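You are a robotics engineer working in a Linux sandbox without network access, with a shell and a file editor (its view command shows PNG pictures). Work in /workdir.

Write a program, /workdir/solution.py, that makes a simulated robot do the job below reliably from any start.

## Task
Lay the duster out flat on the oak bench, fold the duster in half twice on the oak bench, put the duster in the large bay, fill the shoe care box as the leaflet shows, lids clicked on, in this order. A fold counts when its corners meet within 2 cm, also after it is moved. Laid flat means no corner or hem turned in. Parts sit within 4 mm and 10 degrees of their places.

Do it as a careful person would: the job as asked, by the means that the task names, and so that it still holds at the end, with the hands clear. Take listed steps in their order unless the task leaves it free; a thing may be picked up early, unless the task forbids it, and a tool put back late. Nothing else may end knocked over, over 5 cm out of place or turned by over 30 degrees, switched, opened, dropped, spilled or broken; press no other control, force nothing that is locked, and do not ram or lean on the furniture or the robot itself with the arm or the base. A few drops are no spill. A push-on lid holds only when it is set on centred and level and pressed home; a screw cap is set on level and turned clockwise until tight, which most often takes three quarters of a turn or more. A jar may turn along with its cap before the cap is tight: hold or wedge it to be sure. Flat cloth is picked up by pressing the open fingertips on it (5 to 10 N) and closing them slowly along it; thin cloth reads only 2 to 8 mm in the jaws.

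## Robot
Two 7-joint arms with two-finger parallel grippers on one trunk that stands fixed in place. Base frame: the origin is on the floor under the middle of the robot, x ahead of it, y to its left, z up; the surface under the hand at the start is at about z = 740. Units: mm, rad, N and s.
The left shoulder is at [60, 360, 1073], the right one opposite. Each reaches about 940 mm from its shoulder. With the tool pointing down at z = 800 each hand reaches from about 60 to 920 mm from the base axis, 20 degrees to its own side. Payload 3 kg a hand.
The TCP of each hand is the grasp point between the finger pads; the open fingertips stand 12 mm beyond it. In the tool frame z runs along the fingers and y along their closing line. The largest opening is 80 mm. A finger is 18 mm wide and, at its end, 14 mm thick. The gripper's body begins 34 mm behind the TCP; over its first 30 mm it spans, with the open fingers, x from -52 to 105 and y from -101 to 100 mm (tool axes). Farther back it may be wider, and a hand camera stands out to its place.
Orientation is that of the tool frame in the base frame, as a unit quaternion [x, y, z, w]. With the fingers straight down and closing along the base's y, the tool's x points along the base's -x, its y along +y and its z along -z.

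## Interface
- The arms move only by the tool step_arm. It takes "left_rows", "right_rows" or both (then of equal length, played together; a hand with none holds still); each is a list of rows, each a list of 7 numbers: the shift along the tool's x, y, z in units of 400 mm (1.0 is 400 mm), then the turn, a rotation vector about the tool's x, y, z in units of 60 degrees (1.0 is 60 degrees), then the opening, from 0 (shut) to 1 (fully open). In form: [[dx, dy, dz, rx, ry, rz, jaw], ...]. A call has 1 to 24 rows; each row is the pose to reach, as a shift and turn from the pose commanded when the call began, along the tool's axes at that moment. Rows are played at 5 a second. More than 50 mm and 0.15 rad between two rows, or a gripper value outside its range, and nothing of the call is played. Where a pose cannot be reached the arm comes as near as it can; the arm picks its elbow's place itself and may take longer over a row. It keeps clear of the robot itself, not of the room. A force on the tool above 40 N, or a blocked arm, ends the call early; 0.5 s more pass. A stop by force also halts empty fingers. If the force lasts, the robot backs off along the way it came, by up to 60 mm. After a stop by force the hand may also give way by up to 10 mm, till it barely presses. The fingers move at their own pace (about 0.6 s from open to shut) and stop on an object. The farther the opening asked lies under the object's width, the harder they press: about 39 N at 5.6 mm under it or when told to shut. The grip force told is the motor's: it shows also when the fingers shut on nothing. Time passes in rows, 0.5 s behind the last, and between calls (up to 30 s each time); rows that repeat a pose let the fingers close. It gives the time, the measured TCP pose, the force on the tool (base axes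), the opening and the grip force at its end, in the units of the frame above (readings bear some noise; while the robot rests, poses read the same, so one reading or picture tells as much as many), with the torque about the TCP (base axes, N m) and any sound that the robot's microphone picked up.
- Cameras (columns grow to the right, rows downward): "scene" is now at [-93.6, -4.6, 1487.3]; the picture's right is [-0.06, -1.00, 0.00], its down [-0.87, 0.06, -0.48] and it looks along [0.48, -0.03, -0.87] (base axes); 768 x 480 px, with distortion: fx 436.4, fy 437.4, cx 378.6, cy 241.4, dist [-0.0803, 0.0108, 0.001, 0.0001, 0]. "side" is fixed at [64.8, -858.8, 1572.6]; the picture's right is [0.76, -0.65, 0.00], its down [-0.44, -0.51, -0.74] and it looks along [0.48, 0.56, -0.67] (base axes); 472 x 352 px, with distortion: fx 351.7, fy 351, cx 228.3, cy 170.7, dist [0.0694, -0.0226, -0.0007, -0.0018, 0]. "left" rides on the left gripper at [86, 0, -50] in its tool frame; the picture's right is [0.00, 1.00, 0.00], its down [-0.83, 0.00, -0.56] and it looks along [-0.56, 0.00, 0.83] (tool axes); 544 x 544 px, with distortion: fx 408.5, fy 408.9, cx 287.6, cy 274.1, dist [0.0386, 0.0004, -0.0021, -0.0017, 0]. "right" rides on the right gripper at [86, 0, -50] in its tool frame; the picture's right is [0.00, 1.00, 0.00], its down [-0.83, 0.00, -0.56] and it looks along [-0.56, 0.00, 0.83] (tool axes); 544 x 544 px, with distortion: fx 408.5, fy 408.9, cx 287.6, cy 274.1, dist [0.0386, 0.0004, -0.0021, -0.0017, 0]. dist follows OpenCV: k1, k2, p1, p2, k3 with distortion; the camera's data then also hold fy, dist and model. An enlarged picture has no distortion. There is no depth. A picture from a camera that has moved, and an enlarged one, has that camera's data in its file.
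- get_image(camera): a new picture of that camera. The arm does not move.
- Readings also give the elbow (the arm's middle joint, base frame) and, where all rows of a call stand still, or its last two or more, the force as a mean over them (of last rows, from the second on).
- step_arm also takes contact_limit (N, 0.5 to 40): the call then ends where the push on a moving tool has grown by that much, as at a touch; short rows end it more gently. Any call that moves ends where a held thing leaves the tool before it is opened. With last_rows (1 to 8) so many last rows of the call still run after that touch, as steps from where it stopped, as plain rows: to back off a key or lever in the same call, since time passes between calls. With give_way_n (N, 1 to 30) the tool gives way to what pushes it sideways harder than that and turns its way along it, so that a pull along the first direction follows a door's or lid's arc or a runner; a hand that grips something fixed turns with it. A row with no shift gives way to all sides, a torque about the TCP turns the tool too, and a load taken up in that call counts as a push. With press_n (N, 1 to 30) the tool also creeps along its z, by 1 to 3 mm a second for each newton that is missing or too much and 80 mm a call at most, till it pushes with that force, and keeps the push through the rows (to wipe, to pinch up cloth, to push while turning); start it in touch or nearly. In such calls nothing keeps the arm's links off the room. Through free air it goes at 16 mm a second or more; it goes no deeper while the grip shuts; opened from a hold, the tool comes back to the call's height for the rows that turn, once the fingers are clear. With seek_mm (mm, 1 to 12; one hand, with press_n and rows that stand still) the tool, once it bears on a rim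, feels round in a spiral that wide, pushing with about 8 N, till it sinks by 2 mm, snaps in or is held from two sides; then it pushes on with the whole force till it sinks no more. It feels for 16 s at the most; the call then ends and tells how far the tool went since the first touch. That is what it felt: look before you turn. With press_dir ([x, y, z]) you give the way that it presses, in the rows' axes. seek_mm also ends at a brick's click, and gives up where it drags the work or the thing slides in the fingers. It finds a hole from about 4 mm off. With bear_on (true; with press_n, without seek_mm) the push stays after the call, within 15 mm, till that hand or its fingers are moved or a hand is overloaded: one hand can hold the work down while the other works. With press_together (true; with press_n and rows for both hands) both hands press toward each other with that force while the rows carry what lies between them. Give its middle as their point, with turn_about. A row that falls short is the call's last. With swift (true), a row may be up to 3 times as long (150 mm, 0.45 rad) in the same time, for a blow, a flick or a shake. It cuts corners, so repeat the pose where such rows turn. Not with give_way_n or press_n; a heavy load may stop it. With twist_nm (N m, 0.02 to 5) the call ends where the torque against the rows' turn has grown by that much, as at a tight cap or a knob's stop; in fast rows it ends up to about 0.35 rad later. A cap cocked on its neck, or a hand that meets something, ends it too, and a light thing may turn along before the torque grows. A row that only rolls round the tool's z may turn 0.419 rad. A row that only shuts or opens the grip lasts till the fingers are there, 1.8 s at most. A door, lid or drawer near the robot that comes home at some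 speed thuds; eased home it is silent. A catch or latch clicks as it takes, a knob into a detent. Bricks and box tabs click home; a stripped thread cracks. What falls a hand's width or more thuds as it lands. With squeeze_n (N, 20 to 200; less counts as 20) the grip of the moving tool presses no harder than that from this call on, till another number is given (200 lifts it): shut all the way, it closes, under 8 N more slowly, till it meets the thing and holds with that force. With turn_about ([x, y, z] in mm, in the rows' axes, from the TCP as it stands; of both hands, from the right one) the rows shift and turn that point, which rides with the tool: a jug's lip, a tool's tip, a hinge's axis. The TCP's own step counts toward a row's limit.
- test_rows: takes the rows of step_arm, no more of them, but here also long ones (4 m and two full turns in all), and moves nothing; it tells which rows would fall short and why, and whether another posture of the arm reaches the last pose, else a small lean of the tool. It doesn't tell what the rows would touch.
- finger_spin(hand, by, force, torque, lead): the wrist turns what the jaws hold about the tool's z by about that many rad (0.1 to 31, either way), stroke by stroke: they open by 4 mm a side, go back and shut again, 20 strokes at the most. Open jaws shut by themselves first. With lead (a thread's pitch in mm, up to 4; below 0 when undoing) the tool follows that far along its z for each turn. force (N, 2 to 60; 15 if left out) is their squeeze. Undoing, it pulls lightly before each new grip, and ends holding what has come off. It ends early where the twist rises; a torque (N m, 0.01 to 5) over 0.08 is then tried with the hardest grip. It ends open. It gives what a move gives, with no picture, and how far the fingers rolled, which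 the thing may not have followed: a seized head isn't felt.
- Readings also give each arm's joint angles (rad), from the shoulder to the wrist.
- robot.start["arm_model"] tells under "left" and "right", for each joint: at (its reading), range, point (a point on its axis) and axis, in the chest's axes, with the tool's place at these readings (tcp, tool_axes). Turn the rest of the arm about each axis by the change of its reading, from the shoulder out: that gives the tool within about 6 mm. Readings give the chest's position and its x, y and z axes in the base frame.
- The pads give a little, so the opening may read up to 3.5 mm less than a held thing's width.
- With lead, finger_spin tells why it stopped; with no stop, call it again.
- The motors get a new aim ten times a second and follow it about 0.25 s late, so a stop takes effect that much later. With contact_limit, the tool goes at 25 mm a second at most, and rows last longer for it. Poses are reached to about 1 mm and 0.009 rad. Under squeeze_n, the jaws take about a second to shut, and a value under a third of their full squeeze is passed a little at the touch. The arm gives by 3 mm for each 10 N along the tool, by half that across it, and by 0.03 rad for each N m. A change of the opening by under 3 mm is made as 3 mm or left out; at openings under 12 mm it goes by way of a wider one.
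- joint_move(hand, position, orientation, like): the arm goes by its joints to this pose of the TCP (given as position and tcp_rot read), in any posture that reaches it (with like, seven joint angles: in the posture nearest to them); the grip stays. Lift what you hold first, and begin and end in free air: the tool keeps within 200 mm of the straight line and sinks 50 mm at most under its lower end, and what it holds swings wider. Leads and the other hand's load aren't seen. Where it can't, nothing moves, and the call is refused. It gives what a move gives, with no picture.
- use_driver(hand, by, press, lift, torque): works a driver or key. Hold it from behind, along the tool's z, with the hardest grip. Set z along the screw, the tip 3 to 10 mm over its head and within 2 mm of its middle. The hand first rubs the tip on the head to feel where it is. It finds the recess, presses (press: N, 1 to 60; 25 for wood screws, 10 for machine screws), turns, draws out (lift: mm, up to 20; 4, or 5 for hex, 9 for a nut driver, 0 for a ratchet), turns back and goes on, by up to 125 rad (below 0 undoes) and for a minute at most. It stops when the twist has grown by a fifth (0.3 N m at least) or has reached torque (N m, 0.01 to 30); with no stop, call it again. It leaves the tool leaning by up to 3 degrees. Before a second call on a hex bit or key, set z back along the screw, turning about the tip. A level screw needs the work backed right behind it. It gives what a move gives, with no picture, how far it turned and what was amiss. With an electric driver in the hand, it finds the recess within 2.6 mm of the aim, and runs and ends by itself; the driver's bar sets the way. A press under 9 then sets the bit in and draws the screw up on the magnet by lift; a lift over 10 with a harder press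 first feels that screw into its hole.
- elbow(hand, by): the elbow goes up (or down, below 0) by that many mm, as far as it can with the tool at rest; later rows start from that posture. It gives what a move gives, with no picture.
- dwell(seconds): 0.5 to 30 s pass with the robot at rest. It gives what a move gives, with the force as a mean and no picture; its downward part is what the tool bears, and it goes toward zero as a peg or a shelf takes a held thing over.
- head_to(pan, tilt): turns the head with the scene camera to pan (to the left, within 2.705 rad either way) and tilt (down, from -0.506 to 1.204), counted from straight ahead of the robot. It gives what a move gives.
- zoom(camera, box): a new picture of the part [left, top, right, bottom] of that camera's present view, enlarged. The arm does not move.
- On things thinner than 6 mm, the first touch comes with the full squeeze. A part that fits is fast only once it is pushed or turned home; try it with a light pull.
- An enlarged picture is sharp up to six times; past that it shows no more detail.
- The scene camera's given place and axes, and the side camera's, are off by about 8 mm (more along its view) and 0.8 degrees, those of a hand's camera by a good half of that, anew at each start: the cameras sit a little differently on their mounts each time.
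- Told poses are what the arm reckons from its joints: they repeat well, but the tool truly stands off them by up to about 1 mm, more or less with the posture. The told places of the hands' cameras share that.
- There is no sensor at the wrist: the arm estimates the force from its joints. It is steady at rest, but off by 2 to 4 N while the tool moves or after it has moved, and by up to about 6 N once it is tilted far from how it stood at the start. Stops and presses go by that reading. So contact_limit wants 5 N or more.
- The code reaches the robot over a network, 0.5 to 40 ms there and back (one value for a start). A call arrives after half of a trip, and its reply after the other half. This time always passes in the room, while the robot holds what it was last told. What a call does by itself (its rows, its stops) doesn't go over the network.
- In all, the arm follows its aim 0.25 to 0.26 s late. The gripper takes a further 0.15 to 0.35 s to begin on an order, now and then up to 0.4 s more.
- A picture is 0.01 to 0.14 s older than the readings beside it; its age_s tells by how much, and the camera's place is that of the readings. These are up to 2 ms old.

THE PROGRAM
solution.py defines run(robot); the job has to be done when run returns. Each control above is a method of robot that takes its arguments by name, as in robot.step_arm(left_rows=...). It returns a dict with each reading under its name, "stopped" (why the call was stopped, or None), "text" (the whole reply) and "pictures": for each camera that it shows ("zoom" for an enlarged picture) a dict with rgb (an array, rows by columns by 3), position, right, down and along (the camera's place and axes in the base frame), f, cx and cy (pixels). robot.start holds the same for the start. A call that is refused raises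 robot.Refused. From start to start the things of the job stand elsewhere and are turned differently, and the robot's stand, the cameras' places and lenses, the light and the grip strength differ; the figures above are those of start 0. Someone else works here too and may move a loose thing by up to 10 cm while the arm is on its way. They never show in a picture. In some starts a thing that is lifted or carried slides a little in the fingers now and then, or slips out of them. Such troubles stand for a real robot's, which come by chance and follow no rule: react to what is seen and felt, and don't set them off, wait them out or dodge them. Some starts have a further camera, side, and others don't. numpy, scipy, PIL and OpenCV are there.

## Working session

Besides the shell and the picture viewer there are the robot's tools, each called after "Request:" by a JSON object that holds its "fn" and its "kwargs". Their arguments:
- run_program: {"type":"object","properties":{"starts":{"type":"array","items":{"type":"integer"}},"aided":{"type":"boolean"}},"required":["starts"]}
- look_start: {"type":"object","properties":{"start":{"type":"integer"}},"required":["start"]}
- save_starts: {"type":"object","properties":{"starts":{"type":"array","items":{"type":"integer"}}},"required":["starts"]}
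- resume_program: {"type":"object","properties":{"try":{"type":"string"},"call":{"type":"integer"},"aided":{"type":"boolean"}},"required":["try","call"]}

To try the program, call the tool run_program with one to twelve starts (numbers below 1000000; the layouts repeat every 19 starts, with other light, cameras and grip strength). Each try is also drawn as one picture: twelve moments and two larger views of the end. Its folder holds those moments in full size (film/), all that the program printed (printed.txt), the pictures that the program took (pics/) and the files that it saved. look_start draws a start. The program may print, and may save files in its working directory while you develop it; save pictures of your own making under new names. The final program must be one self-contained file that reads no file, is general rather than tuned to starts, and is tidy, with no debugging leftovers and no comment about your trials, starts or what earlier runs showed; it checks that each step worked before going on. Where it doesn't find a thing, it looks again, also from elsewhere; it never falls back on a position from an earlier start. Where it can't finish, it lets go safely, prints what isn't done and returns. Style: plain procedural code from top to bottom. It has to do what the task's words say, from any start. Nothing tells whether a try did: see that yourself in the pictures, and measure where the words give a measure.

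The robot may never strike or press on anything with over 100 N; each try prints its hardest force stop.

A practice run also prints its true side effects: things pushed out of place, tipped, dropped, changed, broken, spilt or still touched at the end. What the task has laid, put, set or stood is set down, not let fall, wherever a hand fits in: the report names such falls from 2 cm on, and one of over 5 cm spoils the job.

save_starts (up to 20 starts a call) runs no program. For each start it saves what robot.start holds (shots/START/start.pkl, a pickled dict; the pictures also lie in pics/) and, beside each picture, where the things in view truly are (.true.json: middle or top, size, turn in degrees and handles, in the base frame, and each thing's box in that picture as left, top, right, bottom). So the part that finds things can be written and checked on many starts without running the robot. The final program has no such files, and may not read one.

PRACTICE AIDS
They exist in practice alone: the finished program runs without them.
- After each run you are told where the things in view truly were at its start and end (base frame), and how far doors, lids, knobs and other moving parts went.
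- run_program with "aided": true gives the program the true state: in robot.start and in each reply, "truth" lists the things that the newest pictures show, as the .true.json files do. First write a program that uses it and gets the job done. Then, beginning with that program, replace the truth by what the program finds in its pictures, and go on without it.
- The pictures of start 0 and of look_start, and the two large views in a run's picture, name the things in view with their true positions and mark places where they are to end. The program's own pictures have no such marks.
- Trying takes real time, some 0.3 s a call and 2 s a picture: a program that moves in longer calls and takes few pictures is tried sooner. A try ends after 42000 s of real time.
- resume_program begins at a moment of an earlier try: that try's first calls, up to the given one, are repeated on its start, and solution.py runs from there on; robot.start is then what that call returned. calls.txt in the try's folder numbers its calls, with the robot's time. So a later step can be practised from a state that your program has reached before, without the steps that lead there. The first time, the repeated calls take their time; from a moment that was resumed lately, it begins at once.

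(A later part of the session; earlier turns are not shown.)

Request:
{"fn": "run_program", "kwargs": {"starts": [551,552,553,554,555,556,557,558,560,562,563,566], "aided": true}}

```text
start 551: the program ran to its end; ended at 843 s after 582 calls; force stops 0; side effects: none; picture: runs/083_start551/film.png
truly, at the start (base frame, mm): duster middle [439.0, -38.0, 758.0], its own corners [[504.0, -127.0, 757.0], [449.0, -74.0, 741.0], [364.0, -21.0, 741.0], [402.0, -136.0, 746.0]], 27% lying open; oak bench top [645.0, -62.0, 740.0], turned -90.0 degrees; large bay top [488.0, -406.0, 748.0], turned -96.0 degrees; shoe care box middle [550.0, -412.0, 758.0], turned -96.0 degrees; polish tin middle [471.0, 247.0, 755.0], turned -94.0 degrees; polish tin middle [482.0, 397.0, 755.0], turned -94.0 degrees; polish tin middle [476.0, 322.0, 755.0], turned -94.0 degrees; polish dauber middle [692.0, 326.0, 790.0], turned -94.0 degrees; polish dauber middle [697.0, 386.0, 790.0], turned -94.0 degrees; shining brush middle [631.0, 270.0, 763.0], turned -94.0 degrees; polish lid middle [561.0, 316.0, 750.0], turned -94.0 degrees; polish lid middle [555.0, 241.0, 750.0], turned -94.0 degrees; polish lid middle [567.0, 390.0, 750.0], turned -94.0 degrees; shoe care leaflet middle [775.0, -62.0, 873.0], turned -90.0 degrees; polish tray middle [576.0, 315.0, 756.0], turned -94.0 degrees
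truly, at the end (base frame, mm): duster middle [488.0, -410.0, 751.0], its own corners [[431.0, -332.0, 752.0], [433.0, -332.0, 749.0], [431.0, -332.0, 754.0], [433.0, -331.0, 753.0]], 26% lying open; oak bench top [645.0, -62.0, 740.0], turned -90.0 degrees; large bay top [485.0, -408.0, 748.0], turned -96.0 degrees; shoe care box middle [547.0, -414.0, 758.0], turned -96.0 degrees; polish tin middle [625.0, -355.0, 758.0], turned -87.0 degrees; polish tin middle [619.0, -421.0, 758.0], turned -92.0 degrees; polish tin middle [613.0, -487.0, 758.0], turned -89.0 degrees; polish dauber middle [692.0, 326.0, 790.0], turned -94.0 degrees; polish dauber middle [572.0, -340.0, 772.0], turned 148.0 degrees; shining brush middle [680.0, -427.0, 766.0], turned -96.0 degrees; polish lid middle [625.0, -355.0, 767.0], turned -90.0 degrees; polish lid middle [619.0, -421.0, 767.0], turned -92.0 degrees; polish lid middle [613.0, -487.0, 767.0], turned -89.0 degrees; polish tray middle [576.0, 315.0, 756.0], turned -94.0 degrees; yellow t-shirt middle [742.0, 549.0, 772.0], its own corners (two of the hem, then the upper outer ends) [[821.0, 553.0, 741.0], [749.0, 545.0, 741.0], [693.0, 648.0, 741.0], [796.0, 472.0, 741.0]], the middle of its top edge [658.0, 572.0, 745.0], 20% lying open

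start 552: the program ran to its end; ended at 710 s after 491 calls; force stops 1, the hardest at 40 N; side effects: none; picture: runs/083_start552/film.png
truly, at the start (base frame, mm): duster middle [539.0, -138.0, 758.0], its own corners [[604.0, -227.0, 757.0], [549.0, -174.0, 741.0], [464.0, -121.0, 741.0], [502.0, -236.0, 746.0]], 27% lying open; oak bench top [745.0, -162.0, 740.0], turned -90.0 degrees; large bay top [546.0, -499.0, 748.0], turned -82.0 degrees; shoe care box middle [608.0, -490.0, 758.0], turned -82.0 degrees; polish tin middle [563.0, 116.0, 755.0], turned -91.0 degrees; polish tin middle [564.0, 266.0, 755.0], turned -91.0 degrees; polish tin middle [564.0, 191.0, 755.0], turned -91.0 degrees; polish dauber middle [779.0, 209.0, 790.0], turned -91.0 degrees; polish dauber middle [779.0, 269.0, 790.0], turned -91.0 degrees; shining brush middle [721.0, 149.0, 763.0], turned -91.0 degrees; polish lid middle [649.0, 190.0, 750.0], turned -91.0 degrees; polish lid middle [648.0, 115.0, 750.0], turned -91.0 degrees; polish lid middle [649.0, 265.0, 750.0], turned -91.0 degrees; polish tray middle [664.0, 190.0, 756.0], turned -91.0 degrees; shoe care leaflet middle [884.0, -172.0, 873.0], turned -92.0 degrees
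truly, at the end (base frame, mm): duster middle [548.0, -495.0, 753.0], its own corners [[477.0, -425.0, 753.0], [480.0, -424.0, 749.0], [466.0, -461.0, 749.0], [482.0, -423.0, 755.0]], 28% lying open; oak bench top [745.0, -162.0, 740.0], turned -90.0 degrees; large bay top [549.0, -500.0, 748.0], turned -82.0 degrees; shoe care box middle [610.0, -491.0, 758.0], turned -82.0 degrees; polish tin middle [672.0, -417.0, 758.0], turned -71.0 degrees; polish tin middle [681.0, -482.0, 758.0], turned -70.0 degrees; polish tin middle [691.0, -546.0, 758.0], turned -71.0 degrees; polish dauber middle [731.0, -390.0, 793.0], turned -90.0 degrees; polish dauber middle [756.0, -554.0, 793.0], turned -91.0 degrees; shining brush middle [744.0, -472.0, 766.0], turned -81.0 degrees; polish lid middle [672.0, -417.0, 767.0], turned -75.0 degrees; polish lid middle [681.0, -482.0, 767.0], turned -71.0 degrees; polish lid middle [691.0, -546.0, 767.0], turned -73.0 degrees; polish tray middle [664.0, 190.0, 756.0], turned -91.0 degrees

start 553: the program ran to its end; ended at 669 s after 465 calls; force stops 0; side effects: none; picture: runs/083_start553/film.png
truly, at the start (base frame, mm): duster middle [539.0, 62.0, 758.0], its own corners [[604.0, -27.0, 757.0], [549.0, 26.0, 741.0], [464.0, 79.0, 741.0], [502.0, -36.0, 746.0]], 27% lying open; oak bench top [745.0, 38.0, 740.0], turned -90.0 degrees; large bay top [617.0, -260.0, 748.0], turned -98.0 degrees; shoe care box middle [679.0, -268.0, 758.0], turned -98.0 degrees; polish tin middle [560.0, 293.0, 755.0], turned -90.0 degrees; polish tin middle [560.0, 443.0, 755.0], turned -90.0 degrees; polish tin middle [560.0, 368.0, 755.0], turned -90.0 degrees; polish dauber middle [775.0, 388.0, 790.0], turned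 -90.0 degrees; polish dauber middle [775.0, 448.0, 790.0], turned -90.0 degrees; shining brush middle [718.0, 328.0, 763.0], turned -90.0 degrees; polish lid middle [645.0, 368.0, 750.0], turned -90.0 degrees; polish lid middle [645.0, 293.0, 750.0], turned -90.0 degrees; polish lid middle [645.0, 443.0, 750.0], turned -90.0 degrees; polish tray middle [660.0, 368.0, 756.0], turned -90.0 degrees; shoe care leaflet middle [875.0, 38.0, 873.0], turned -90.0 degrees
truly, at the end (base frame, mm): duster middle [620.0, -263.0, 752.0], its own corners [[558.0, -187.0, 751.0], [561.0, -189.0, 749.0], [559.0, -186.0, 755.0], [558.0, -187.0, 752.0]], 26% lying open; oak bench top [745.0, 38.0, 740.0], turned -90.0 degrees; large bay top [618.0, -260.0, 748.0], turned -97.0 degrees; shoe care box middle [680.0, -268.0, 758.0], turned -97.0 degrees; polish tin middle [760.0, -211.0, 758.0], turned -87.0 degrees; polish tin middle [753.0, -276.0, 758.0], turned -88.0 degrees; polish tin middle [744.0, -341.0, 758.0], turned -81.0 degrees; polish dauber middle [824.0, -203.0, 793.0], turned -81.0 degrees; polish dauber middle [804.0, -366.0, 793.0], turned -90.0 degrees; shining brush middle [812.0, -285.0, 766.0], turned -96.0 degrees; polish lid middle [760.0, -211.0, 767.0], turned -88.0 degrees; polish lid middle [753.0, -276.0, 767.0], turned -85.0 degrees; polish lid middle [744.0, -341.0, 767.0], turned -85.0 degrees; polish tray middle [660.0, 368.0, 756.0], turned -90.0 degrees

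start 554: the program ran to its end; ended at 677 s after 474 calls; force stops 0; side effects: none; picture: runs/083_start554/film.png
truly, at the start (base frame, mm): duster middle [539.0, -38.0, 758.0], its own corners [[604.0, -127.0, 757.0], [549.0, -74.0, 741.0], [464.0, -21.0, 741.0], [502.0, -136.0, 746.0]], 27% lying open; oak bench top [745.0, -62.0, 740.0], turned -90.0 degrees; large bay top [568.0, -354.0, 748.0], turned -105.0 degrees; shoe care box middle [629.0, -370.0, 758.0], turned -105.0 degrees; polish tin middle [574.0, 218.0, 755.0], turned -91.0 degrees; polish tin middle [576.0, 368.0, 755.0], turned -91.0 degrees; polish tin middle [575.0, 293.0, 755.0], turned -91.0 degrees; polish dauber middle [790.0, 310.0, 790.0], turned -91.0 degrees; polish dauber middle [791.0, 370.0, 790.0], turned -91.0 degrees; shining brush middle [733.0, 251.0, 763.0], turned -91.0 degrees; polish lid middle [660.0, 292.0, 750.0], turned -91.0 degrees; polish lid middle [659.0, 217.0, 750.0], turned -91.0 degrees; polish lid middle [661.0, 367.0, 750.0], turned -91.0 degrees; polish tray middle [675.0, 292.0, 756.0], turned -91.0 degrees; shoe care leaflet middle [875.0, -62.0, 873.0], turned -90.0 degrees
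truly, at the end (base frame, mm): duster middle [570.0, -357.0, 752.0], its own corners [[525.0, -271.0, 750.0], [526.0, -272.0, 749.0], [524.0, -272.0, 754.0], [525.0, -270.0, 752.0]], 26% lying open; oak bench top [745.0, -62.0, 740.0], turned -90.0 degrees; large bay top [569.0, -354.0, 748.0], turned -105.0 degrees; shoe care box middle [629.0, -370.0, 758.0], turned -105.0 degrees; polish tin middle [717.0, -325.0, 758.0], turned -95.0 degrees; polish tin middle [697.0, -388.0, 758.0], turned -94.0 degrees; polish tin middle [682.0, -453.0, 758.0], turned -95.0 degrees; polish dauber middle [780.0, -326.0, 793.0], turned -80.0 degrees; polish dauber middle [737.0, -485.0, 793.0], turned -91.0 degrees; shining brush middle [760.0, -404.0, 766.0], turned -105.0 degrees; polish lid middle [717.0, -325.0, 767.0], turned -95.0 degrees; polish lid middle [697.0, -388.0, 767.0], turned -96.0 degrees; polish lid middle [682.0, -453.0, 767.0], turned -96.0 degrees; polish tray middle [675.0, 292.0, 756.0], turned -91.0 degrees

start 555: the program ran to its end; ended at 671 s after 463 calls; force stops 0; side effects: none; picture: runs/083_start555/film.png
truly, at the start (base frame, mm): duster middle [489.0, 12.0, 758.0], its own corners [[554.0, -77.0, 757.0], [499.0, -24.0, 741.0], [414.0, 29.0, 741.0], [452.0, -86.0, 746.0]], 27% lying open; oak bench top [695.0, -12.0, 740.0], turned -90.0 degrees; large bay top [537.0, -342.0, 748.0], turned -97.0 degrees; shoe care box middle [599.0, -350.0, 758.0], turned -97.0 degrees; polish tin middle [510.0, 244.0, 755.0], turned -90.0 degrees; polish tin middle [510.0, 394.0, 755.0], turned -90.0 degrees; polish tin middle [510.0, 319.0, 755.0], turned -90.0 degrees; polish dauber middle [725.0, 339.0, 790.0],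 turned -90.0 degrees; polish dauber middle [725.0, 399.0, 790.0], turned -90.0 degrees; shining brush middle [668.0, 279.0, 763.0], turned -90.0 degrees; polish lid middle [595.0, 319.0, 750.0], turned -90.0 degrees; polish lid middle [595.0, 244.0, 750.0], turned -90.0 degrees; polish lid middle [595.0, 394.0, 750.0], turned -90.0 degrees; polish tray middle [610.0, 319.0, 756.0], turned -90.0 degrees; shoe care leaflet middle [825.0, -12.0, 873.0], turned -90.0 degrees
truly, at the end (base frame, mm): duster middle [530.0, -343.0, 752.0], its own corners [[473.0, -265.0, 752.0], [476.0, -265.0, 749.0], [464.0, -271.0, 749.0], [476.0, -263.0, 753.0]], 27% lying open; oak bench top [695.0, -12.0, 740.0], turned -90.0 degrees; large bay top [537.0, -342.0, 748.0], turned -97.0 degrees; shoe care box middle [599.0, -350.0, 758.0], turned -97.0 degrees; polish tin middle [679.0, -292.0, 758.0], turned -90.0 degrees; polish tin middle [669.0, -358.0, 758.0], turned -86.0 degrees; polish tin middle [664.0, -424.0, 758.0], turned -86.0 degrees; polish dauber middle [741.0, -284.0, 793.0], turned -80.0 degrees; polish dauber middle [723.0, -448.0, 793.0], turned -90.0 degrees; shining brush middle [734.0, -365.0, 766.0], turned -96.0 degrees; polish lid middle [679.0, -292.0, 767.0], turned -88.0 degrees; polish lid middle [669.0, -358.0, 767.0], turned -86.0 degrees; polish lid middle [664.0, -424.0, 767.0], turned -86.0 degrees; polish tray middle [610.0, 319.0, 756.0], turned -90.0 degrees

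start 556: the program ran to its end; ended at 246 s after 170 calls; force stops 0; side effects: none; picture: runs/083_start556/film.png
truly, at the start (base frame, mm): duster middle [489.0, 62.0, 758.0], its own corners [[554.0, -27.0, 757.0], [499.0, 26.0, 741.0], [414.0, 79.0, 741.0], [452.0, -36.0, 746.0]], 27% lying open; oak bench top [695.0, 38.0, 740.0], turned -90.0 degrees; large bay top [540.0, -303.0, 748.0], turned -97.0 degrees; shoe care box middle [602.0, -311.0, 758.0], turned -97.0 degrees; polish tin middle [507.0, 316.0, 755.0], turned -95.0 degrees; polish tin middle [520.0, 466.0, 755.0], turned -95.0 degrees; polish tin middle [513.0, 391.0, 755.0], turned -95.0 degrees; polish dauber middle [729.0, 392.0, 790.0], turned -95.0 degrees; polish dauber middle [734.0, 452.0, 790.0], turned -95.0 degrees; shining brush middle [667.0, 338.0, 763.0], turned -95.0 degrees; polish lid middle [598.0, 384.0, 750.0], turned -95.0 degrees; polish lid middle [591.0, 309.0, 750.0], turned -95.0 degrees; polish lid middle [605.0, 458.0, 750.0], turned -95.0 degrees; polish tray middle [613.0, 382.0, 756.0], turned -95.0 degrees; shoe care leaflet middle [825.0, 38.0, 873.0], turned -90.0 degrees
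truly, at the end (base frame, mm): duster middle [540.0, -317.0, 759.0], its own corners [[486.0, -243.0, 758.0], [506.0, -259.0, 747.0], [489.0, -241.0, 767.0], [490.0, -241.0, 764.0]], 24% lying open; oak bench top [695.0, 38.0, 740.0], turned -90.0 degrees; large bay top [600.0, -306.0, 748.0], turned -96.0 degrees; shoe care box middle [662.0, -313.0, 758.0], turned -96.0 degrees; polish tin middle [507.0, 316.0, 755.0], turned -95.0 degrees; polish tin middle [520.0, 466.0, 755.0], turned -95.0 degrees; polish tin middle [513.0, 391.0, 755.0], turned -95.0 degrees; polish dauber middle [729.0, 392.0, 790.0], turned -95.0 degrees; polish dauber middle [734.0, 452.0, 790.0], turned -95.0 degrees; shining brush middle [667.0, 338.0, 763.0], turned -95.0 degrees; polish lid middle [598.0, 384.0, 750.0], turned -95.0 degrees; polish lid middle [591.0, 309.0, 750.0], turned -95.0 degrees; polish lid middle [605.0, 458.0, 750.0], turned -95.0 degrees; polish tray middle [613.0, 382.0, 756.0], turned -95.0 degrees

start 557: the program ran to its end; ended at 660 s after 468 calls; force stops 0; side effects: none; picture: runs/083_start557/film.png
truly, at the start (base frame, mm): duster middle [439.0, 12.0, 758.0], its own corners [[504.0, -77.0, 757.0], [449.0, -24.0, 741.0], [364.0, 29.0, 741.0], [402.0, -86.0, 746.0]], 27% lying open; oak bench top [645.0, -12.0, 740.0], turned -90.0 degrees; large bay top [481.0, -314.0, 748.0], turned -121.0 degrees; shoe care box middle [535.0, -346.0, 758.0], turned -121.0 degrees; polish tin middle [474.0, 269.0, 755.0], turned -90.0 degrees; polish tin middle [473.0, 419.0, 755.0], turned -90.0 degrees; polish tin middle [473.0, 344.0, 755.0], turned -90.0 degrees; polish dauber middle [688.0, 366.0, 790.0], turned -90.0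 degrees; polish dauber middle [688.0, 426.0, 790.0], turned -90.0 degrees; shining brush middle [632.0, 305.0, 763.0], turned -90.0 degrees; polish lid middle [558.0, 344.0, 750.0], turned -90.0 degrees; polish lid middle [559.0, 269.0, 750.0], turned -90.0 degrees; polish lid middle [558.0, 419.0, 750.0], turned -90.0 degrees; polish tray middle [573.0, 345.0, 756.0], turned -90.0 degrees; shoe care leaflet middle [775.0, -12.0, 873.0], turned -90.0 degrees
truly, at the end (base frame, mm): duster middle [483.0, -319.0, 752.0], its own corners [[464.0, -224.0, 751.0], [460.0, -224.0, 749.0], [466.0, -225.0, 755.0], [466.0, -225.0, 753.0]], 26% lying open; oak bench top [645.0, -12.0, 740.0], turned -90.0 degrees; large bay top [482.0, -314.0, 748.0], turned -121.0 degrees; shoe care box middle [535.0, -346.0, 758.0], turned -121.0 degrees; polish tin middle [631.0, -326.0, 758.0], turned -113.0 degrees; polish tin middle [596.0, -382.0, 758.0], turned -110.0 degrees; polish tin middle [564.0, -439.0, 758.0], turned -111.0 degrees; polish dauber middle [693.0, -343.0, 793.0], turned -84.0 degrees; polish dauber middle [608.0, -486.0, 793.0], turned -90.0 degrees; shining brush middle [651.0, -414.0, 766.0], turned -121.0 degrees; polish lid middle [631.0, -326.0, 767.0], turned -113.0 degrees; polish lid middle [596.0, -382.0, 767.0], turned -110.0 degrees; polish lid middle [564.0, -439.0, 767.0], turned -108.0 degrees; polish tray middle [573.0, 344.0, 756.0], turned -90.0 degrees; yellow t-shirt middle [742.0, 599.0, 772.0], its own corners (two of the hem, then the upper outer ends) [[821.0, 603.0, 741.0], [749.0, 595.0, 741.0], [693.0, 698.0, 741.0], [796.0, 522.0, 741.0]], the middle of its top edge [658.0, 622.0, 745.0], 20% lying open

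start 558: the program ran to its end; ended at 732 s after 512 calls; force stops 0; side effects: none; picture: runs/083_start558/film.png
truly, at the start (base frame, mm): duster middle [439.0, -38.0, 758.0], its own corners [[504.0, -127.0, 757.0], [449.0, -74.0, 741.0], [364.0, -21.0, 741.0], [402.0, -136.0, 746.0]], 27% lying open; oak bench top [645.0, -62.0, 740.0], turned -90.0 degrees; large bay top [466.0, -317.0, 748.0], turned -117.0 degrees; shoe care box middle [522.0, -346.0, 758.0], turned -117.0 degrees; polish tin middle [493.0, 231.0, 755.0], turned -91.0 degrees; polish tin middle [494.0, 381.0, 755.0], turned -91.0 degrees; polish tin middle [493.0, 306.0, 755.0], turned -91.0 degrees; polish dauber middle [709.0, 323.0, 790.0], turned -91.0 degrees; polish dauber middle [709.0, 383.0, 790.0], turned -91.0 degrees; shining brush middle [651.0, 264.0, 763.0], turned -91.0 degrees; polish lid middle [578.0, 305.0, 750.0], turned -91.0 degrees; polish lid middle [578.0, 230.0, 750.0], turned -91.0 degrees; polish lid middle [579.0, 380.0, 750.0], turned -91.0 degrees; polish tray middle [593.0, 305.0, 756.0], turned -91.0 degrees; shoe care leaflet middle [781.0, -58.0, 873.0], turned -90.0 degrees
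truly, at the end (base frame, mm): duster middle [471.0, -321.0, 752.0], its own corners [[440.0, -227.0, 755.0], [441.0, -228.0, 749.0], [448.0, -230.0, 757.0], [447.0, -231.0, 756.0]], 27% lying open; oak bench top [645.0, -62.0, 740.0], turned -90.0 degrees; large bay top [469.0, -320.0, 748.0], turned -118.0 degrees; shoe care box middle [524.0, -350.0, 758.0], turned -118.0 degrees; polish tin middle [619.0, -326.0, 758.0], turned -107.0 degrees; polish tin middle [588.0, -384.0, 758.0], turned -114.0 degrees; polish tin middle [557.0, -442.0, 758.0], turned -113.0 degrees; polish dauber middle [682.0, -340.0, 793.0], turned -70.0 degrees; polish dauber middle [604.0, -486.0, 793.0], turned -92.0 degrees; shining brush middle [644.0, -413.0, 766.0], turned -118.0 degrees; polish lid middle [619.0, -326.0, 767.0], turned -106.0 degrees; polish lid middle [588.0, -384.0, 767.0], turned -115.0 degrees; polish lid middle [557.0, -442.0, 767.0], turned -107.0 degrees; polish tray middle [593.0, 305.0, 756.0], turned -91.0 degrees; yellow t-shirt middle [742.0, 549.0, 772.0], its own corners (two of the hem, then the upper outer ends) [[821.0, 553.0, 741.0], [749.0, 545.0, 741.0], [693.0, 647.0, 741.0], [797.0, 472.0, 741.0]], the middle of its top edge [658.0, 571.0, 745.0], 20% lying open

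start 560: the program ran to its end; ended at 661 s after 469 calls; force stops 1, the hardest at 40 N; side effects: none; picture: runs/083_start560/film.png
truly, at the start (base frame, mm): duster middle [489.0, 62.0, 758.0], its own corners [[554.0, -27.0, 757.0], [499.0, 26.0, 741.0], [414.0, 79.0, 741.0], [452.0, -36.0, 746.0]], 27% lying open; oak bench top [695.0, 38.0, 740.0], turned -90.0 degrees; large bay top [555.0, -264.0, 748.0], turned -121.0 degrees; shoe care box middle [609.0, -296.0, 758.0], turned -121.0 degrees; polish tin middle [538.0, 334.0, 755.0], turned -93.0 degrees; polish tin middle [546.0, 484.0, 755.0], turned -93.0 degrees; polish tin middle [542.0, 409.0, 755.0], turned -93.0 degrees; polish dauber middle [758.0, 418.0, 790.0], turned -93.0 degrees; polish dauber middle [761.0, 478.0, 790.0], turned -93.0 degrees; shining brush middle [698.0, 361.0, 763.0], turned -93.0 degrees; polish lid middle [627.0, 405.0, 750.0], turned -93.0 degrees; polish lid middle [623.0, 330.0, 750.0], turned -93.0 degrees; polish lid middle [631.0, 480.0, 750.0], turned -93.0 degrees; polish tray middle [642.0, 404.0, 756.0], turned -93.0 degrees; shoe care leaflet middle [835.0, 43.0, 873.0], turned -90.0 degrees
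truly, at the end (base frame, mm): duster middle [560.0, -268.0, 752.0], its own corners [[535.0, -173.0, 751.0], [536.0, -174.0, 749.0], [537.0, -174.0, 754.0], [539.0, -173.0, 752.0]], 26% lying open; oak bench top [695.0, 38.0, 740.0], turned -90.0 degrees; large bay top [556.0, -264.0, 748.0], turned -120.0 degrees; shoe care box middle [610.0, -296.0, 758.0], turned -120.0 degrees; polish tin middle [706.0, -275.0, 758.0], turned -113.0 degrees; polish tin middle [674.0, -332.0, 758.0], turned -110.0 degrees; polish tin middle [640.0, -389.0, 758.0], turned -113.0 degrees; polish dauber middle [768.0, -293.0, 793.0], turned -89.0 degrees; polish dauber middle [684.0, -436.0, 793.0], turned -93.0 degrees; shining brush middle [726.0, -366.0, 766.0], turned -121.0 degrees; polish lid middle [706.0, -275.0, 767.0], turned -113.0 degrees; polish lid middle [674.0, -332.0, 767.0], turned -113.0 degrees; polish lid middle [640.0, -389.0, 767.0], turned -115.0 degrees; polish tray middle [642.0, 404.0, 756.0], turned -93.0 degrees

start 562: the program ran to its end; ended at 672 s after 456 calls; force stops 0; side effects: none; picture: runs/083_start562/film.png
truly, at the start (base frame, mm): duster middle [439.0, -88.0, 758.0], its own corners [[504.0, -177.0, 757.0], [449.0, -124.0, 741.0], [364.0, -71.0, 741.0], [402.0, -186.0, 746.0]], 27% lying open; oak bench top [645.0, -112.0, 740.0], turned -90.0 degrees; large bay top [478.0, -354.0, 748.0], turned -117.0 degrees; shoe care box middle [534.0, -382.0, 758.0], turned -117.0 degrees; polish tin middle [478.0, 170.0, 755.0], turned -87.0 degrees; polish tin middle [470.0, 319.0, 755.0], turned -87.0 degrees; polish tin middle [474.0, 245.0, 755.0], turned -87.0 degrees; polish dauber middle [688.0, 276.0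, 790.0], turned -87.0 degrees; polish dauber middle [685.0, 336.0, 790.0], turned -87.0 degrees; shining brush middle [634.0, 213.0, 763.0], turned -87.0 degrees; polish lid middle [559.0, 249.0, 750.0], turned -87.0 degrees; polish lid middle [563.0, 174.0, 750.0], turned -87.0 degrees; polish lid middle [555.0, 324.0, 750.0], turned -87.0 degrees; polish tray middle [574.0, 250.0, 756.0], turned -87.0 degrees; shoe care leaflet middle [775.0, -112.0, 873.0], turned -90.0 degrees
truly, at the end (base frame, mm): duster middle [479.0, -357.0, 752.0], its own corners [[451.0, -262.0, 751.0], [451.0, -265.0, 749.0], [452.0, -263.0, 754.0], [453.0, -263.0, 753.0]], 26% lying open; oak bench top [645.0, -112.0, 740.0], turned -90.0 degrees; large bay top [478.0, -353.0, 748.0], turned -117.0 degrees; shoe care box middle [534.0, -382.0, 758.0], turned -117.0 degrees; polish tin middle [629.0, -357.0, 758.0], turned -107.0 degrees; polish tin middle [599.0, -415.0, 758.0], turned -104.0 degrees; polish tin middle [569.0, -473.0, 758.0], turned -102.0 degrees; polish dauber middle [691.0, -370.0, 793.0], turned -81.0 degrees; polish dauber middle [615.0, -518.0, 793.0], turned -87.0 degrees; shining brush middle [653.0, -443.0, 766.0], turned -117.0 degrees; polish lid middle [629.0, -357.0, 767.0], turned -103.0 degrees; polish lid middle [599.0, -415.0, 767.0], turned -98.0 degrees; polish lid middle [569.0, -473.0, 767.0], turned -102.0 degrees; polish tray middle [574.0, 250.0, 756.0], turned -87.0 degrees; yellow t-shirt middle [742.0, 499.0, 772.0], its own corners (two of the hem, then the upper outer ends) [[821.0, 503.0, 741.0], [749.0, 495.0, 741.0], [693.0, 598.0, 741.0], [797.0, 422.0, 741.0]], the middle of its top edge [658.0, 522.0, 745.0], 20% lying open; shoe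 care leaflet middle [775.0, -112.0, 873.0], turned -90.0 degrees

start 563: the program ran to its end; ended at 690 s after 472 calls; force stops 1, the hardest at 40 N; side effects: none; picture: runs/083_start563/film.png
truly, at the start (base frame, mm): duster middle [439.0, -138.0, 758.0], its own corners [[504.0, -227.0, 757.0], [449.0, -174.0, 741.0], [364.0, -121.0, 741.0], [402.0, -236.0, 746.0]], 27% lying open; oak bench top [645.0, -162.0, 740.0], turned -90.0 degrees; large bay top [458.0, -450.0, 748.0], turned -115.0 degrees; shoe care box middle [515.0, -475.0, 758.0], turned -115.0 degrees; polish tin middle [458.0, 122.0, 755.0], turned -94.0 degrees; polish tin middle [469.0, 272.0, 755.0], turned -94.0 degrees; polish tin middle [464.0, 197.0, 755.0], turned -94.0 degrees; polish dauber middle [680.0, 201.0, 790.0], turned -94.0 degrees; polish dauber middle [684.0, 261.0, 790.0], turned -94.0 degrees; shining brush middle [618.0, 145.0, 763.0], turned -94.0 degrees; polish lid middle [549.0, 190.0, 750.0], turned -94.0 degrees; polish lid middle [543.0, 116.0, 750.0], turned -94.0 degrees; polish lid middle [554.0, 265.0, 750.0], turned -94.0 degrees; polish tray middle [563.0, 189.0, 756.0], turned -94.0 degrees; shoe care leaflet middle [788.0, -174.0, 873.0], turned -92.0 degrees
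truly, at the end (base frame, mm): duster middle [454.0, -444.0, 754.0], its own corners [[433.0, -343.0, 750.0], [440.0, -359.0, 749.0], [413.0, -356.0, 749.0], [434.0, -345.0, 752.0]], 27% lying open; oak bench top [645.0, -162.0, 740.0], turned -90.0 degrees; large bay top [458.0, -449.0, 748.0], turned -115.0 degrees; shoe care box middle [514.0, -475.0, 758.0], turned -115.0 degrees; polish tin middle [608.0, -446.0, 758.0], turned -107.0 degrees; polish tin middle [579.0, -505.0, 758.0], turned -107.0 degrees; polish tin middle [553.0, -565.0, 758.0], turned -110.0 degrees; polish dauber middle [671.0, -456.0, 793.0], turned -89.0 degrees; polish dauber middle [602.0, -607.0, 793.0], turned -94.0 degrees; shining brush middle [638.0, -531.0, 766.0], turned -114.0 degrees; polish lid middle [608.0, -446.0, 767.0], turned -111.0 degrees; polish lid middle [579.0, -505.0, 767.0], turned -110.0 degrees; polish lid middle [553.0, -565.0, 767.0], turned -112.0 degrees; yellow t-shirt middle [742.0, 449.0, 772.0], its own corners (two of the hem, then the upper outer ends) [[821.0, 453.0, 741.0], [749.0, 445.0, 741.0], [693.0, 548.0, 741.0], [797.0, 372.0, 741.0]], the middle of its top edge [658.0, 472.0, 745.0], 20% lying open; polish tray middle [564.0, 189.0, 756.0], turned -94.0 degrees; shoe care leaflet middle [788.0, -174.0, 873.0], turned -92.0 degrees

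start 566: the program ran to its end; ended at 680 s after 462 calls; force stops 0; side effects: none; picture: runs/083_start566/film.png
truly, at the start (base frame, mm): duster middle [589.0, 12.0, 758.0], its own corners [[654.0, -77.0, 757.0], [599.0, -23.0, 741.0], [514.0, 29.0, 741.0], [552.0, -86.0, 746.0]], 27% lying open; oak bench top [795.0, -12.0, 740.0], turned -90.0 degrees; large bay top [605.0, -251.0, 748.0], turned -112.0 degrees; shoe care box middle [664.0, -274.0, 758.0], turned -112.0 degrees; polish tin middle [608.0, 295.0, 755.0], turned -98.0 degrees; polish tin middle [629.0, 443.0, 755.0], turned -98.0 degrees; polish tin middle [619.0, 369.0, 755.0], turned -98.0 degrees; polish dauber middle [835.0, 359.0, 790.0], turned -98.0 degrees; polish dauber middle [843.0, 418.0, 790.0], turned -98.0 degrees; shining brush middle [770.0, 307.0, 763.0], turned -98.0 degrees; polish lid middle [703.0, 357.0, 750.0], turned -98.0 degrees; polish lid middle [692.0, 283.0, 750.0], turned -98.0 degrees; polish lid middle [713.0, 431.0, 750.0], turned -98.0 degrees; polish tray middle [718.0, 355.0, 756.0], turned -98.0 degrees; shoe care leaflet middle [936.0, -15.0, 873.0], turned -90.0 degrees
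truly, at the end (base frame, mm): duster middle [606.0, -252.0, 752.0], its own corners [[574.0, -160.0, 751.0], [571.0, -162.0, 749.0], [572.0, -163.0, 755.0], [574.0, -159.0, 753.0]], 26% lying open; oak bench top [795.0, -12.0, 740.0], turned -90.0 degrees; large bay top [604.0, -250.0, 748.0], turned -112.0 degrees; shoe care box middle [662.0, -273.0, 758.0], turned -112.0 degrees; polish tin middle [754.0, -238.0, 758.0], turned -109.0 degrees; polish tin middle [729.0, -299.0, 758.0], turned -112.0 degrees; polish tin middle [705.0, -361.0, 758.0], turned -112.0 degrees; polish dauber middle [818.0, -245.0, 793.0], turned -116.0 degrees; polish dauber middle [757.0, -401.0, 793.0], turned -97.0 degrees; shining brush middle [785.0, -323.0, 766.0], turned -112.0 degrees; polish lid middle [754.0, -238.0, 767.0], turned -110.0 degrees; polish lid middle [729.0, -299.0, 767.0], turned -111.0 degrees; polish lid middle [705.0, -361.0, 767.0], turned -111.0 degrees; polish tray middle [718.0, 355.0, 756.0], turned -98.0 degrees
```

```bash
cd /workdir && python3 tmp/g2.py 083 -v | cut -c1-330
```

```text
551 0 L[1,6,13] R[-1,-1,2] | hang T[7,-19,60],3[36,-27,58],2[39,-22,58],B[48,-23,66] | LAN:10 [-8,1],[1,0],[2,2] | pr7.2 | S11 [-8,-1],[0,1],[1,3] y198 | p3.4 | bay5 [0,2],[0,0],[1,2] | PRINT Stopped: the cream dauber does not go into its place | PRINT Not done: the cream dauber, the black dauber
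552 1 L[3,7,13] R[11,-5,0] | hang T[-29,18,63],3[-14,-6,52],2[3,-4,55],B[-2,-13,68] | LAN:17 [-8,3],[-12,-5],[2,4] | pr6.5 | S18 [-9,1],[-12,-9],[1,2] y212 | p0.00 | p0.00 | p0.00 | p2.0 | bay42 [1,3],[-35,-14],[1,5] | PRINT All done.
553 2 L[0,13,13] R[-4,8,5] | hang T[-1,-4,53],3[12,-21,49],2[20,-18,53],B[30,-17,57] | LAN:13 [-12,3],[0,-1],[0,-1] | pr6.5 | S14 [-12,2],[1,1],[0,0] y199 | p3.4 | bay7 [-1,3],[2,1],[1,0] | PRINT All done.
554 3 L[3,7,13] R[-1,-1,1] | hang T[-30,5,68],3[-20,-13,63],2[-9,-15,70],B[9,-18,72] | LAN:15 [-15,3],[-1,-2],[-4,-3] | pr6.1 | S20 [-17,-2],[3,2],[-2,-1] y194 | p5.0 | bay5 [-1,1],[-1,-1],[1,0] | PRINT All done.
555 4 L[6,7,12] R[8,-10,0] | hang T[-10,-2,50],3[4,-14,48],2[14,-6,42],B[20,-20,60] | LAN:18 [-3,1],[-3,-10],[9,3] | pr6.8 | S16 [-3,1],[-4,-10],[7,1] y197 | p3.1 | bay16 [0,2],[-7,-9],[2,3] | PRINT All done.
556 5 L[5,8,13] R[1,0,2] | hang T[-40,4,75],3[-19,-6,67],2[-9,-2,65],B[1,-19,73] | LAN:51 [-35,34],[5,2],[3,3] | pr3.7 | S49 [-42,25],[2,4],[2,4] y204 | p3.7 | bay32 [-13,22],[2,3],[2,4] | PRINT Stopped: the duster is not in sight | PRINT Not done: putting it in the bay, the black tin, the brown tin, t
557 6 L[-1,5,12] R[-3,5,4] | hang T[-8,-11,60],3[18,-12,40],2[24,-5,42],B[36,-13,56] | LAN:22 [-18,-7],[-8,-4],[1,3] | pr5.1 | S26 [-18,-8],[5,6],[1,1] y197 | p3.4 | bay9 [-2,-3],[0,2],[0,2] | PRINT All done.
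558 7 L[0,6,16] R[-2,-1,1] | hang T[-22,-6,67],3[-4,-26,62],2[32,-21,62],B[54,-26,77] | LAN:19 [-14,-1],[2,5],[2,8] | pr7.8 | S17 [-10,0],[2,9],[-2,8] y198 | p5.0 | bay11 [0,1],[2,8],[0,8] | PRINT All done.
560 8 L[4,8,13] R[-5,-1,1] | hang T[4,-12,56],3[15,-23,53],2[21,-17,53],B[26,-22,60] | LAN:13 [-8,-2],[1,0],[3,4] | pr4.2 | S9 [-5,-2],[0,2],[1,4] y198 | p4.6 | bay5 [0,2],[1,2],[2,3] | PRINT All done.
562 9 L[5,9,13] R[0,-2,1] | hang T[-36,-8,74],3[2,-35,71],2[20,-30,75],B[39,-34,84] | LAN:18 [-16,3],[1,0],[0,2] | pr5.5 | S18 [-16,-3],[1,3],[0,1] y197 | p5.1 | bay5 [-2,1],[-1,0],[1,2] | PRINT All done.
563 10 L[4,15,13] R[4,-2,1] | hang T[-2,0,57],3[4,-19,53],2[26,-13,55],B[39,-25,77] | LAN:22 [-13,13],[-17,-9],[-2,3] | pr6.7 | S23 [-12,14],[-16,-9],[-2,1] y206 | p1.9 | bay27 [-12,13],[-20,-13],[-2,2] | PRINT All done.
566 11 L[5,8,13] R[1,-4,0] | hang T[-50,-4,75],3[9,-21,62],2[18,-20,70],B[31,-17,72] | LAN:17 [-17,0],[-4,-4],[-5,-3] | pr6.7 | S18 [-16,-5],[-1,3],[-2,-2] y197 | p5.4 | bay6 [-4,-1],[-4,-1],[0,0] | PRINT All done.
```

```bash
cd /workdir && sed -n '/===== \[dauber,cream/,$p' runs/083_start551/log.txt | cut -c1-230 | head -70; grep -n -i -B3 -A2 "stopped\|force" runs/083_start5{52,60,63}/log.txt | grep -i -B3 -A1 "above\|40 N" | cut -c1-260 | head -30
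```

```text
468|670 ===== [dauber,cream]
468|670 grip left [dauber,cream] [50.0,0.00,0,42] 24.0 [50.0,0.00,0,32] 24.0
471|673 seen dauber 10 0 score 0.51 moved [-2.1,-0.19,0.00,0.00] true-est [-0.25,-0.83,0.00] tilt 0
473|675 seen dauber 4 0 score 0.53 moved [-0.31,-0.19,0.00,0.00] true-est [0.06,-0.65,0.00] tilt 0
475|678 gripped 25.8 [0.05,-0.13,0.50]
478|684 set down [0.10,0.30,-0.10] [-1.9,0.90,3.0] 25.8
482|690 grip right [dauber,cream] [25.0,0.00,0,42] 31.0 [25.0,0.00,0,32] 31.0
482|690 grip right [dauber,cream] [25.0,0.00,0,42] 60.0 [25.0,0.00,0,32] 60.0
485|695 seen dauber 10 0 score 0.61 moved [-1.4,-3.2,0.00,0.00] true-est [0.03,2.2,0.00] tilt 0
487|696 seen dauber 4 0 score 0.62 moved [-0.62,0.44,0.00,0.00] true-est [0.66,1.8,0.00] tilt 0
489|700 gripped 25.8 [0.43,-0.67,0.20]
490|703   TEXT stopped in row 14 (right hand): the held thing left the tool; the commanded pose is now the measured one
490|703   miss right [-113.6,151.2,0.00] 0.00
490|703 LOST [dauber,cream] [590.1,-346.4,876.0] 0.00
495|706 doubt [dauber,cream] 0.00 [-3.1,-0.12,-0.22]
496|706 search [dauber,cream] [590.1,-346.4,846.0,26.3] [[0.47,fallen dauber,[567.6,-376.7,782.0,91.3]]] [true-est [4.4,36.7,16.0] tilt 101]
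496|706 grip right [fallen dauber,cream] [91.3,0,0,38] -1.8 [91.3,0,0,32] -0.21
499|713 heights 778.0 [0.18,0.09,0.16,0.24,0.29,0.13,0.14,0.15,0.06,-0.00,-0.05,-0.04,-0.02]
499|713 seen fallen dauber 10 0 score 0.33 moved [-6.5,-6.8,0.00,-1.7] true-est [7.3,45.6,20.0] tilt 101
503|717 doubt [fallen dauber,cream] 0.00 [-3.1,-0.12,-0.22]
504|717 search [fallen dauber,cream] [571.2,-378.8,778.0,91.3] [[0.46,fallen dauber,[571.5,-379.0,778.0,91.2]]] [true-est [0.45,39.0,20.0] tilt 101]
504|717 grip right [fallen dauber,cream] [91.2,0,0,38] -1.5 [91.2,0,0,32] -0.53
507|727 heights 778.0 [0.13,0.09,0.15,0.22,0.27,0.17,0.15,0.16,0.10,-0.01,-0.03,-0.07,-0.00]
507|727 seen fallen dauber 10 0 score 0.31 moved [-6.9,-5.4,0.00,-1.4] true-est [7.4,44.4,20.0] tilt 101
511|731 doubt [fallen dauber,cream] 0.00 [-3.1,-0.12,-0.22]
512|731 search [fallen dauber,cream] [571.5,-379.0,778.0,91.2] [[0.47,fallen dauber,[571.9,-379.2,778.0,90.6]]] [true-est [0.14,39.2,20.0] tilt 101]
512|731 grip right [fallen dauber,cream] [90.6,0,0,38] -0.98 [90.6,0,0,32] -0.92
515|738 heights 778.0 [0.15,0.10,0.15,0.22,0.26,0.21,0.26,0.19,0.02,-0.01,-0.04,-0.03,-0.04]
515|738 seen fallen dauber 10 0 score 0.32 moved [-7.1,-6.6,0.00,-1.1] true-est [7.2,45.9,20.0] tilt 101
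519|742 doubt [fallen dauber,cream] 0.00 [-3.1,-0.12,-0.22]
520|742 search [fallen dauber,cream] [571.9,-379.2,778.0,90.6] [[0.47,fallen dauber,[571.9,-379.2,778.0,90.8]]] [true-est [0.14,39.2,20.0] tilt 101]
520|742 grip right [fallen dauber,cream] [90.8,0,0,38] -1.1 [90.8,0,0,32] -0.90
523|751 heights 778.0 [0.10,0.05,0.13,0.23,0.26,0.20,0.12,0.17,0.07,-0.03,-0.05,-0.01,-0.02]
523|751 seen fallen dauber 10 0 score 0.32 moved [-7.0,-6.4,0.00,-1.2] true-est [7.1,45.6,20.0] tilt 101
527|755 doubt [fallen dauber,cream] 0.00 [-3.1,-0.12,-0.22]
528|755 search [fallen dauber,cream] [571.9,-379.2,778.0,90.8] [[0.48,fallen dauber,[571.8,-379.2,778.0,90.8]]] [true-est [0.20,39.2,20.0] tilt 101]
528|755 grip right [fallen dauber,cream] [90.8,0,0,38] -1.1 [90.8,0,0,32] -0.84
531|764 heights 778.0 [0.14,0.06,0.15,0.18,0.28,0.19,0.14,0.18,0.12,-0.01,-0.05,-0.05,0.00]
531|764 seen fallen dauber 10 0 score 0.34 moved [-0.62,-5.8,0.00,-6.6] true-est [0.83,44.9,20.0] tilt 101
535|768 doubt [fallen dauber,cream] 0.00 [-3.1,-0.12,-0.22]
536|768 search [fallen dauber,cream] [571.8,-379.2,778.0,90.8] [[0.47,fallen dauber,[571.9,-379.3,778.0,90.6]]] [true-est [0.08,39.3,20.0] tilt 101]
536|768 grip right [fallen dauber,cream] [90.6,0,0,38] -1.0 [90.6,0,0,32] -0.92
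539|776 heights 778.0 [0.14,0.12,0.14,0.24,0.22,0.22,0.14,0.18,0.11,0.01,-0.03,-0.00,0.02]
539|776 seen fallen dauber 10 0 score 0.28 moved [-9.1,-1.8,0.00,-0.93] true-est [6.4,42.6,23.0] tilt 101
543|780 doubt [fallen dauber,cream] 0.00 [-3.1,-0.12,-0.22]
544|780 search [fallen dauber,cream] [571.9,-379.3,778.0,90.6] [[0.48,fallen dauber,[571.9,-379.2,778.0,90.7]]] [true-est [0.14,39.2,20.0] tilt 101]
544|780 grip right [fallen dauber,cream] [90.7,0,0,38] -1.0 [90.7,0,0,32] -0.92
547|789 heights 778.0 [0.10,0.01,0.14,0.19,0.24,0.20,0.26,0.15,0.10,-0.03,-0.05,-0.04,-0.06]
547|789 seen fallen dauber 10 0 score 0.26 moved [4.6,-8.0,0.00,-6.2] true-est [1.0,44.1,14.0] tilt 101
551|793 doubt [fallen dauber,cream] 0.00 [-3.1,-0.12,-0.22]
552|793 search [fallen dauber,cream] [571.9,-379.2,778.0,90.7] [[0.48,fallen dauber,[571.9,-379.2,778.0,90.8]]] [true-est [0.14,39.2,20.0] tilt 101]
552|793 grip right [fallen dauber,cream] [90.8,0,0,38] -1.1 [90.8,0,0,32] -0.90
555|802 heights 778.0 [0.10,0.12,0.15,0.22,0.27,0.19,0.10,0.20,0.09,0.02,-0.02,-0.06,0.01]
555|802 seen fallen dauber 10 0 score 0.32 moved [-6.8,-5.6,0.00,-1.3] true-est [7.0,44.9,20.0] tilt 101
559|806 doubt [fallen dauber,cream] 0.00 [-3.1,-0.12,-0.22]
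560|806 search [fallen dauber,cream] [571.9,-379.2,778.0,90.8] [[0.47,fallen dauber,[571.9,-379.1,778.0,90.8]]] [true-est [0.14,39.1,20.0] tilt 101]
560|806 grip right [fallen dauber,cream] [90.8,0,0,38] -1.2 [90.8,0,0,32] -0.90
563|815 heights 778.0 [0.06,0.06,0.11,0.20,0.35,0.24,0.13,0.19,0.10,0.04,-0.06,-0.06,0.03]
563|815 seen fallen dauber 10 0 score 0.35 moved [-1.4,-6.2,0.00,-6.5] true-est [1.5,45.4,20.0] tilt 101
567|819 doubt [fallen dauber,cream] 0.00 [-3.1,-0.12,-0.22]
568|819 search [fallen dauber,cream] [571.9,-379.1,778.0,90.8] [[0.47,fallen dauber,[571.9,-379.2,778.0,90.6]]] [true-est [0.08,39.2,20.0] tilt 101]
568|819 grip right [fallen dauber,cream] [90.6,0,0,38] -1.0 [90.6,0,0,32] -0.98
571|827 heights 778.0 [0.11,0.09,0.15,0.23,0.28,0.22,0.13,0.19,0.10,0.01,-0.05,-0.04,0.01]
571|827 seen fallen dauber 10 0 score 0.28 moved [-0.31,-3.3,0.00,-6.4] true-est [0.39,42.5,20.0] tilt 101
575|831 doubt [fallen dauber,cream] 0.00 [-3.1,-0.12,-0.22]
576|831 search [fallen dauber,cream] [571.9,-379.2,778.0,90.6] [[0.48,fallen dauber,[571.4,-379.0,778.0,91.2]]] [true-est [0.64,39.0,20.0] tilt 101]
576|831 PRINT Stopped: the cream dauber does not go into its place
582|843 PRINT Not done: the cream dauber, the black dauber
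582|843 END real 5162.2
runs/083_start552/log.txt-170-377|550 seen lid 4 3 score 0.75 moved [0.69,-1.0,0.38,0.00] true-est [-1.6,0.44,0.23] tilt 0
runs/083_start552/log.txt-171-379|552 AIM lid [-0.11,0.58,0.80] tilt 0 side -1.1
runs/083_start552/log.txt-172-381|556 lowered [1.2,-0.34,1.3] [-1.6,-0.80,5.7]
runs/083_start552/log.txt:173:382|558   TEXT heard: snap / stopped in row 6 (right hand): the force on the tool passed its limit at 40 N (the readings are from after the stop); the commanded pose is now the measured one
runs/083_start552/log.txt-174-382|558 pressed [2.1,0.36,-5.3] [-0.70,-1.6,1.7]
--
runs/083_start560/log.txt-21-57|85 OPEN 0.99 [[628,180,741],[337,184,741],[330,-110,747],[623,-104,741]] [[295,297,294,296],5,-1]
runs/083_start560/log.txt-22-59|89 corner left [333.6,189.1,742.0] true-est [c1[3,-5,-1]]
runs/083_start560/log.txt-23-60|89 corner right [329.1,-107.5,742.0] true-est [c2[1,-2,5]]
runs/083_start560/log.txt:24:63|94   TEXT stopped in row 4 (left hand): the force on the tool passed its limit at 40 N (the readings are from after the stop); the commanded pose is now the measured one
runs/083_start560/log.txt-25-63|94 pinched [[left,[346.5,173.3,754.2],2.4],[right,[342.1,-90.9,755.1],2.0]]
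--
runs/083_start563/log.txt-23-60|91 corner left [289.5,34.4,742.0] true-est [c1[3,-2,-1]]
runs/083_start563/log.txt-24-61|91 corner right [285.5,-255.7,742.0] true-est [c2[4,-4,5]]
runs/083_start563/log.txt-25-64|95 pinched [[left,[301.5,18.4,753.7],2.4],[right,[297.0,-241.5,755.4],1.9]]
runs/083_start563/log.txt:26:65|96   TEXT stopped in row 1 (right hand): the force on the tool passed its limit at 40 N (the readings are from after the stop); the commanded pose is now the measured one
runs/083_start563/log.txt-27-68|100 corner left [570.0,31.6,742.0] true-est [c0[3,-2,-1]]
```

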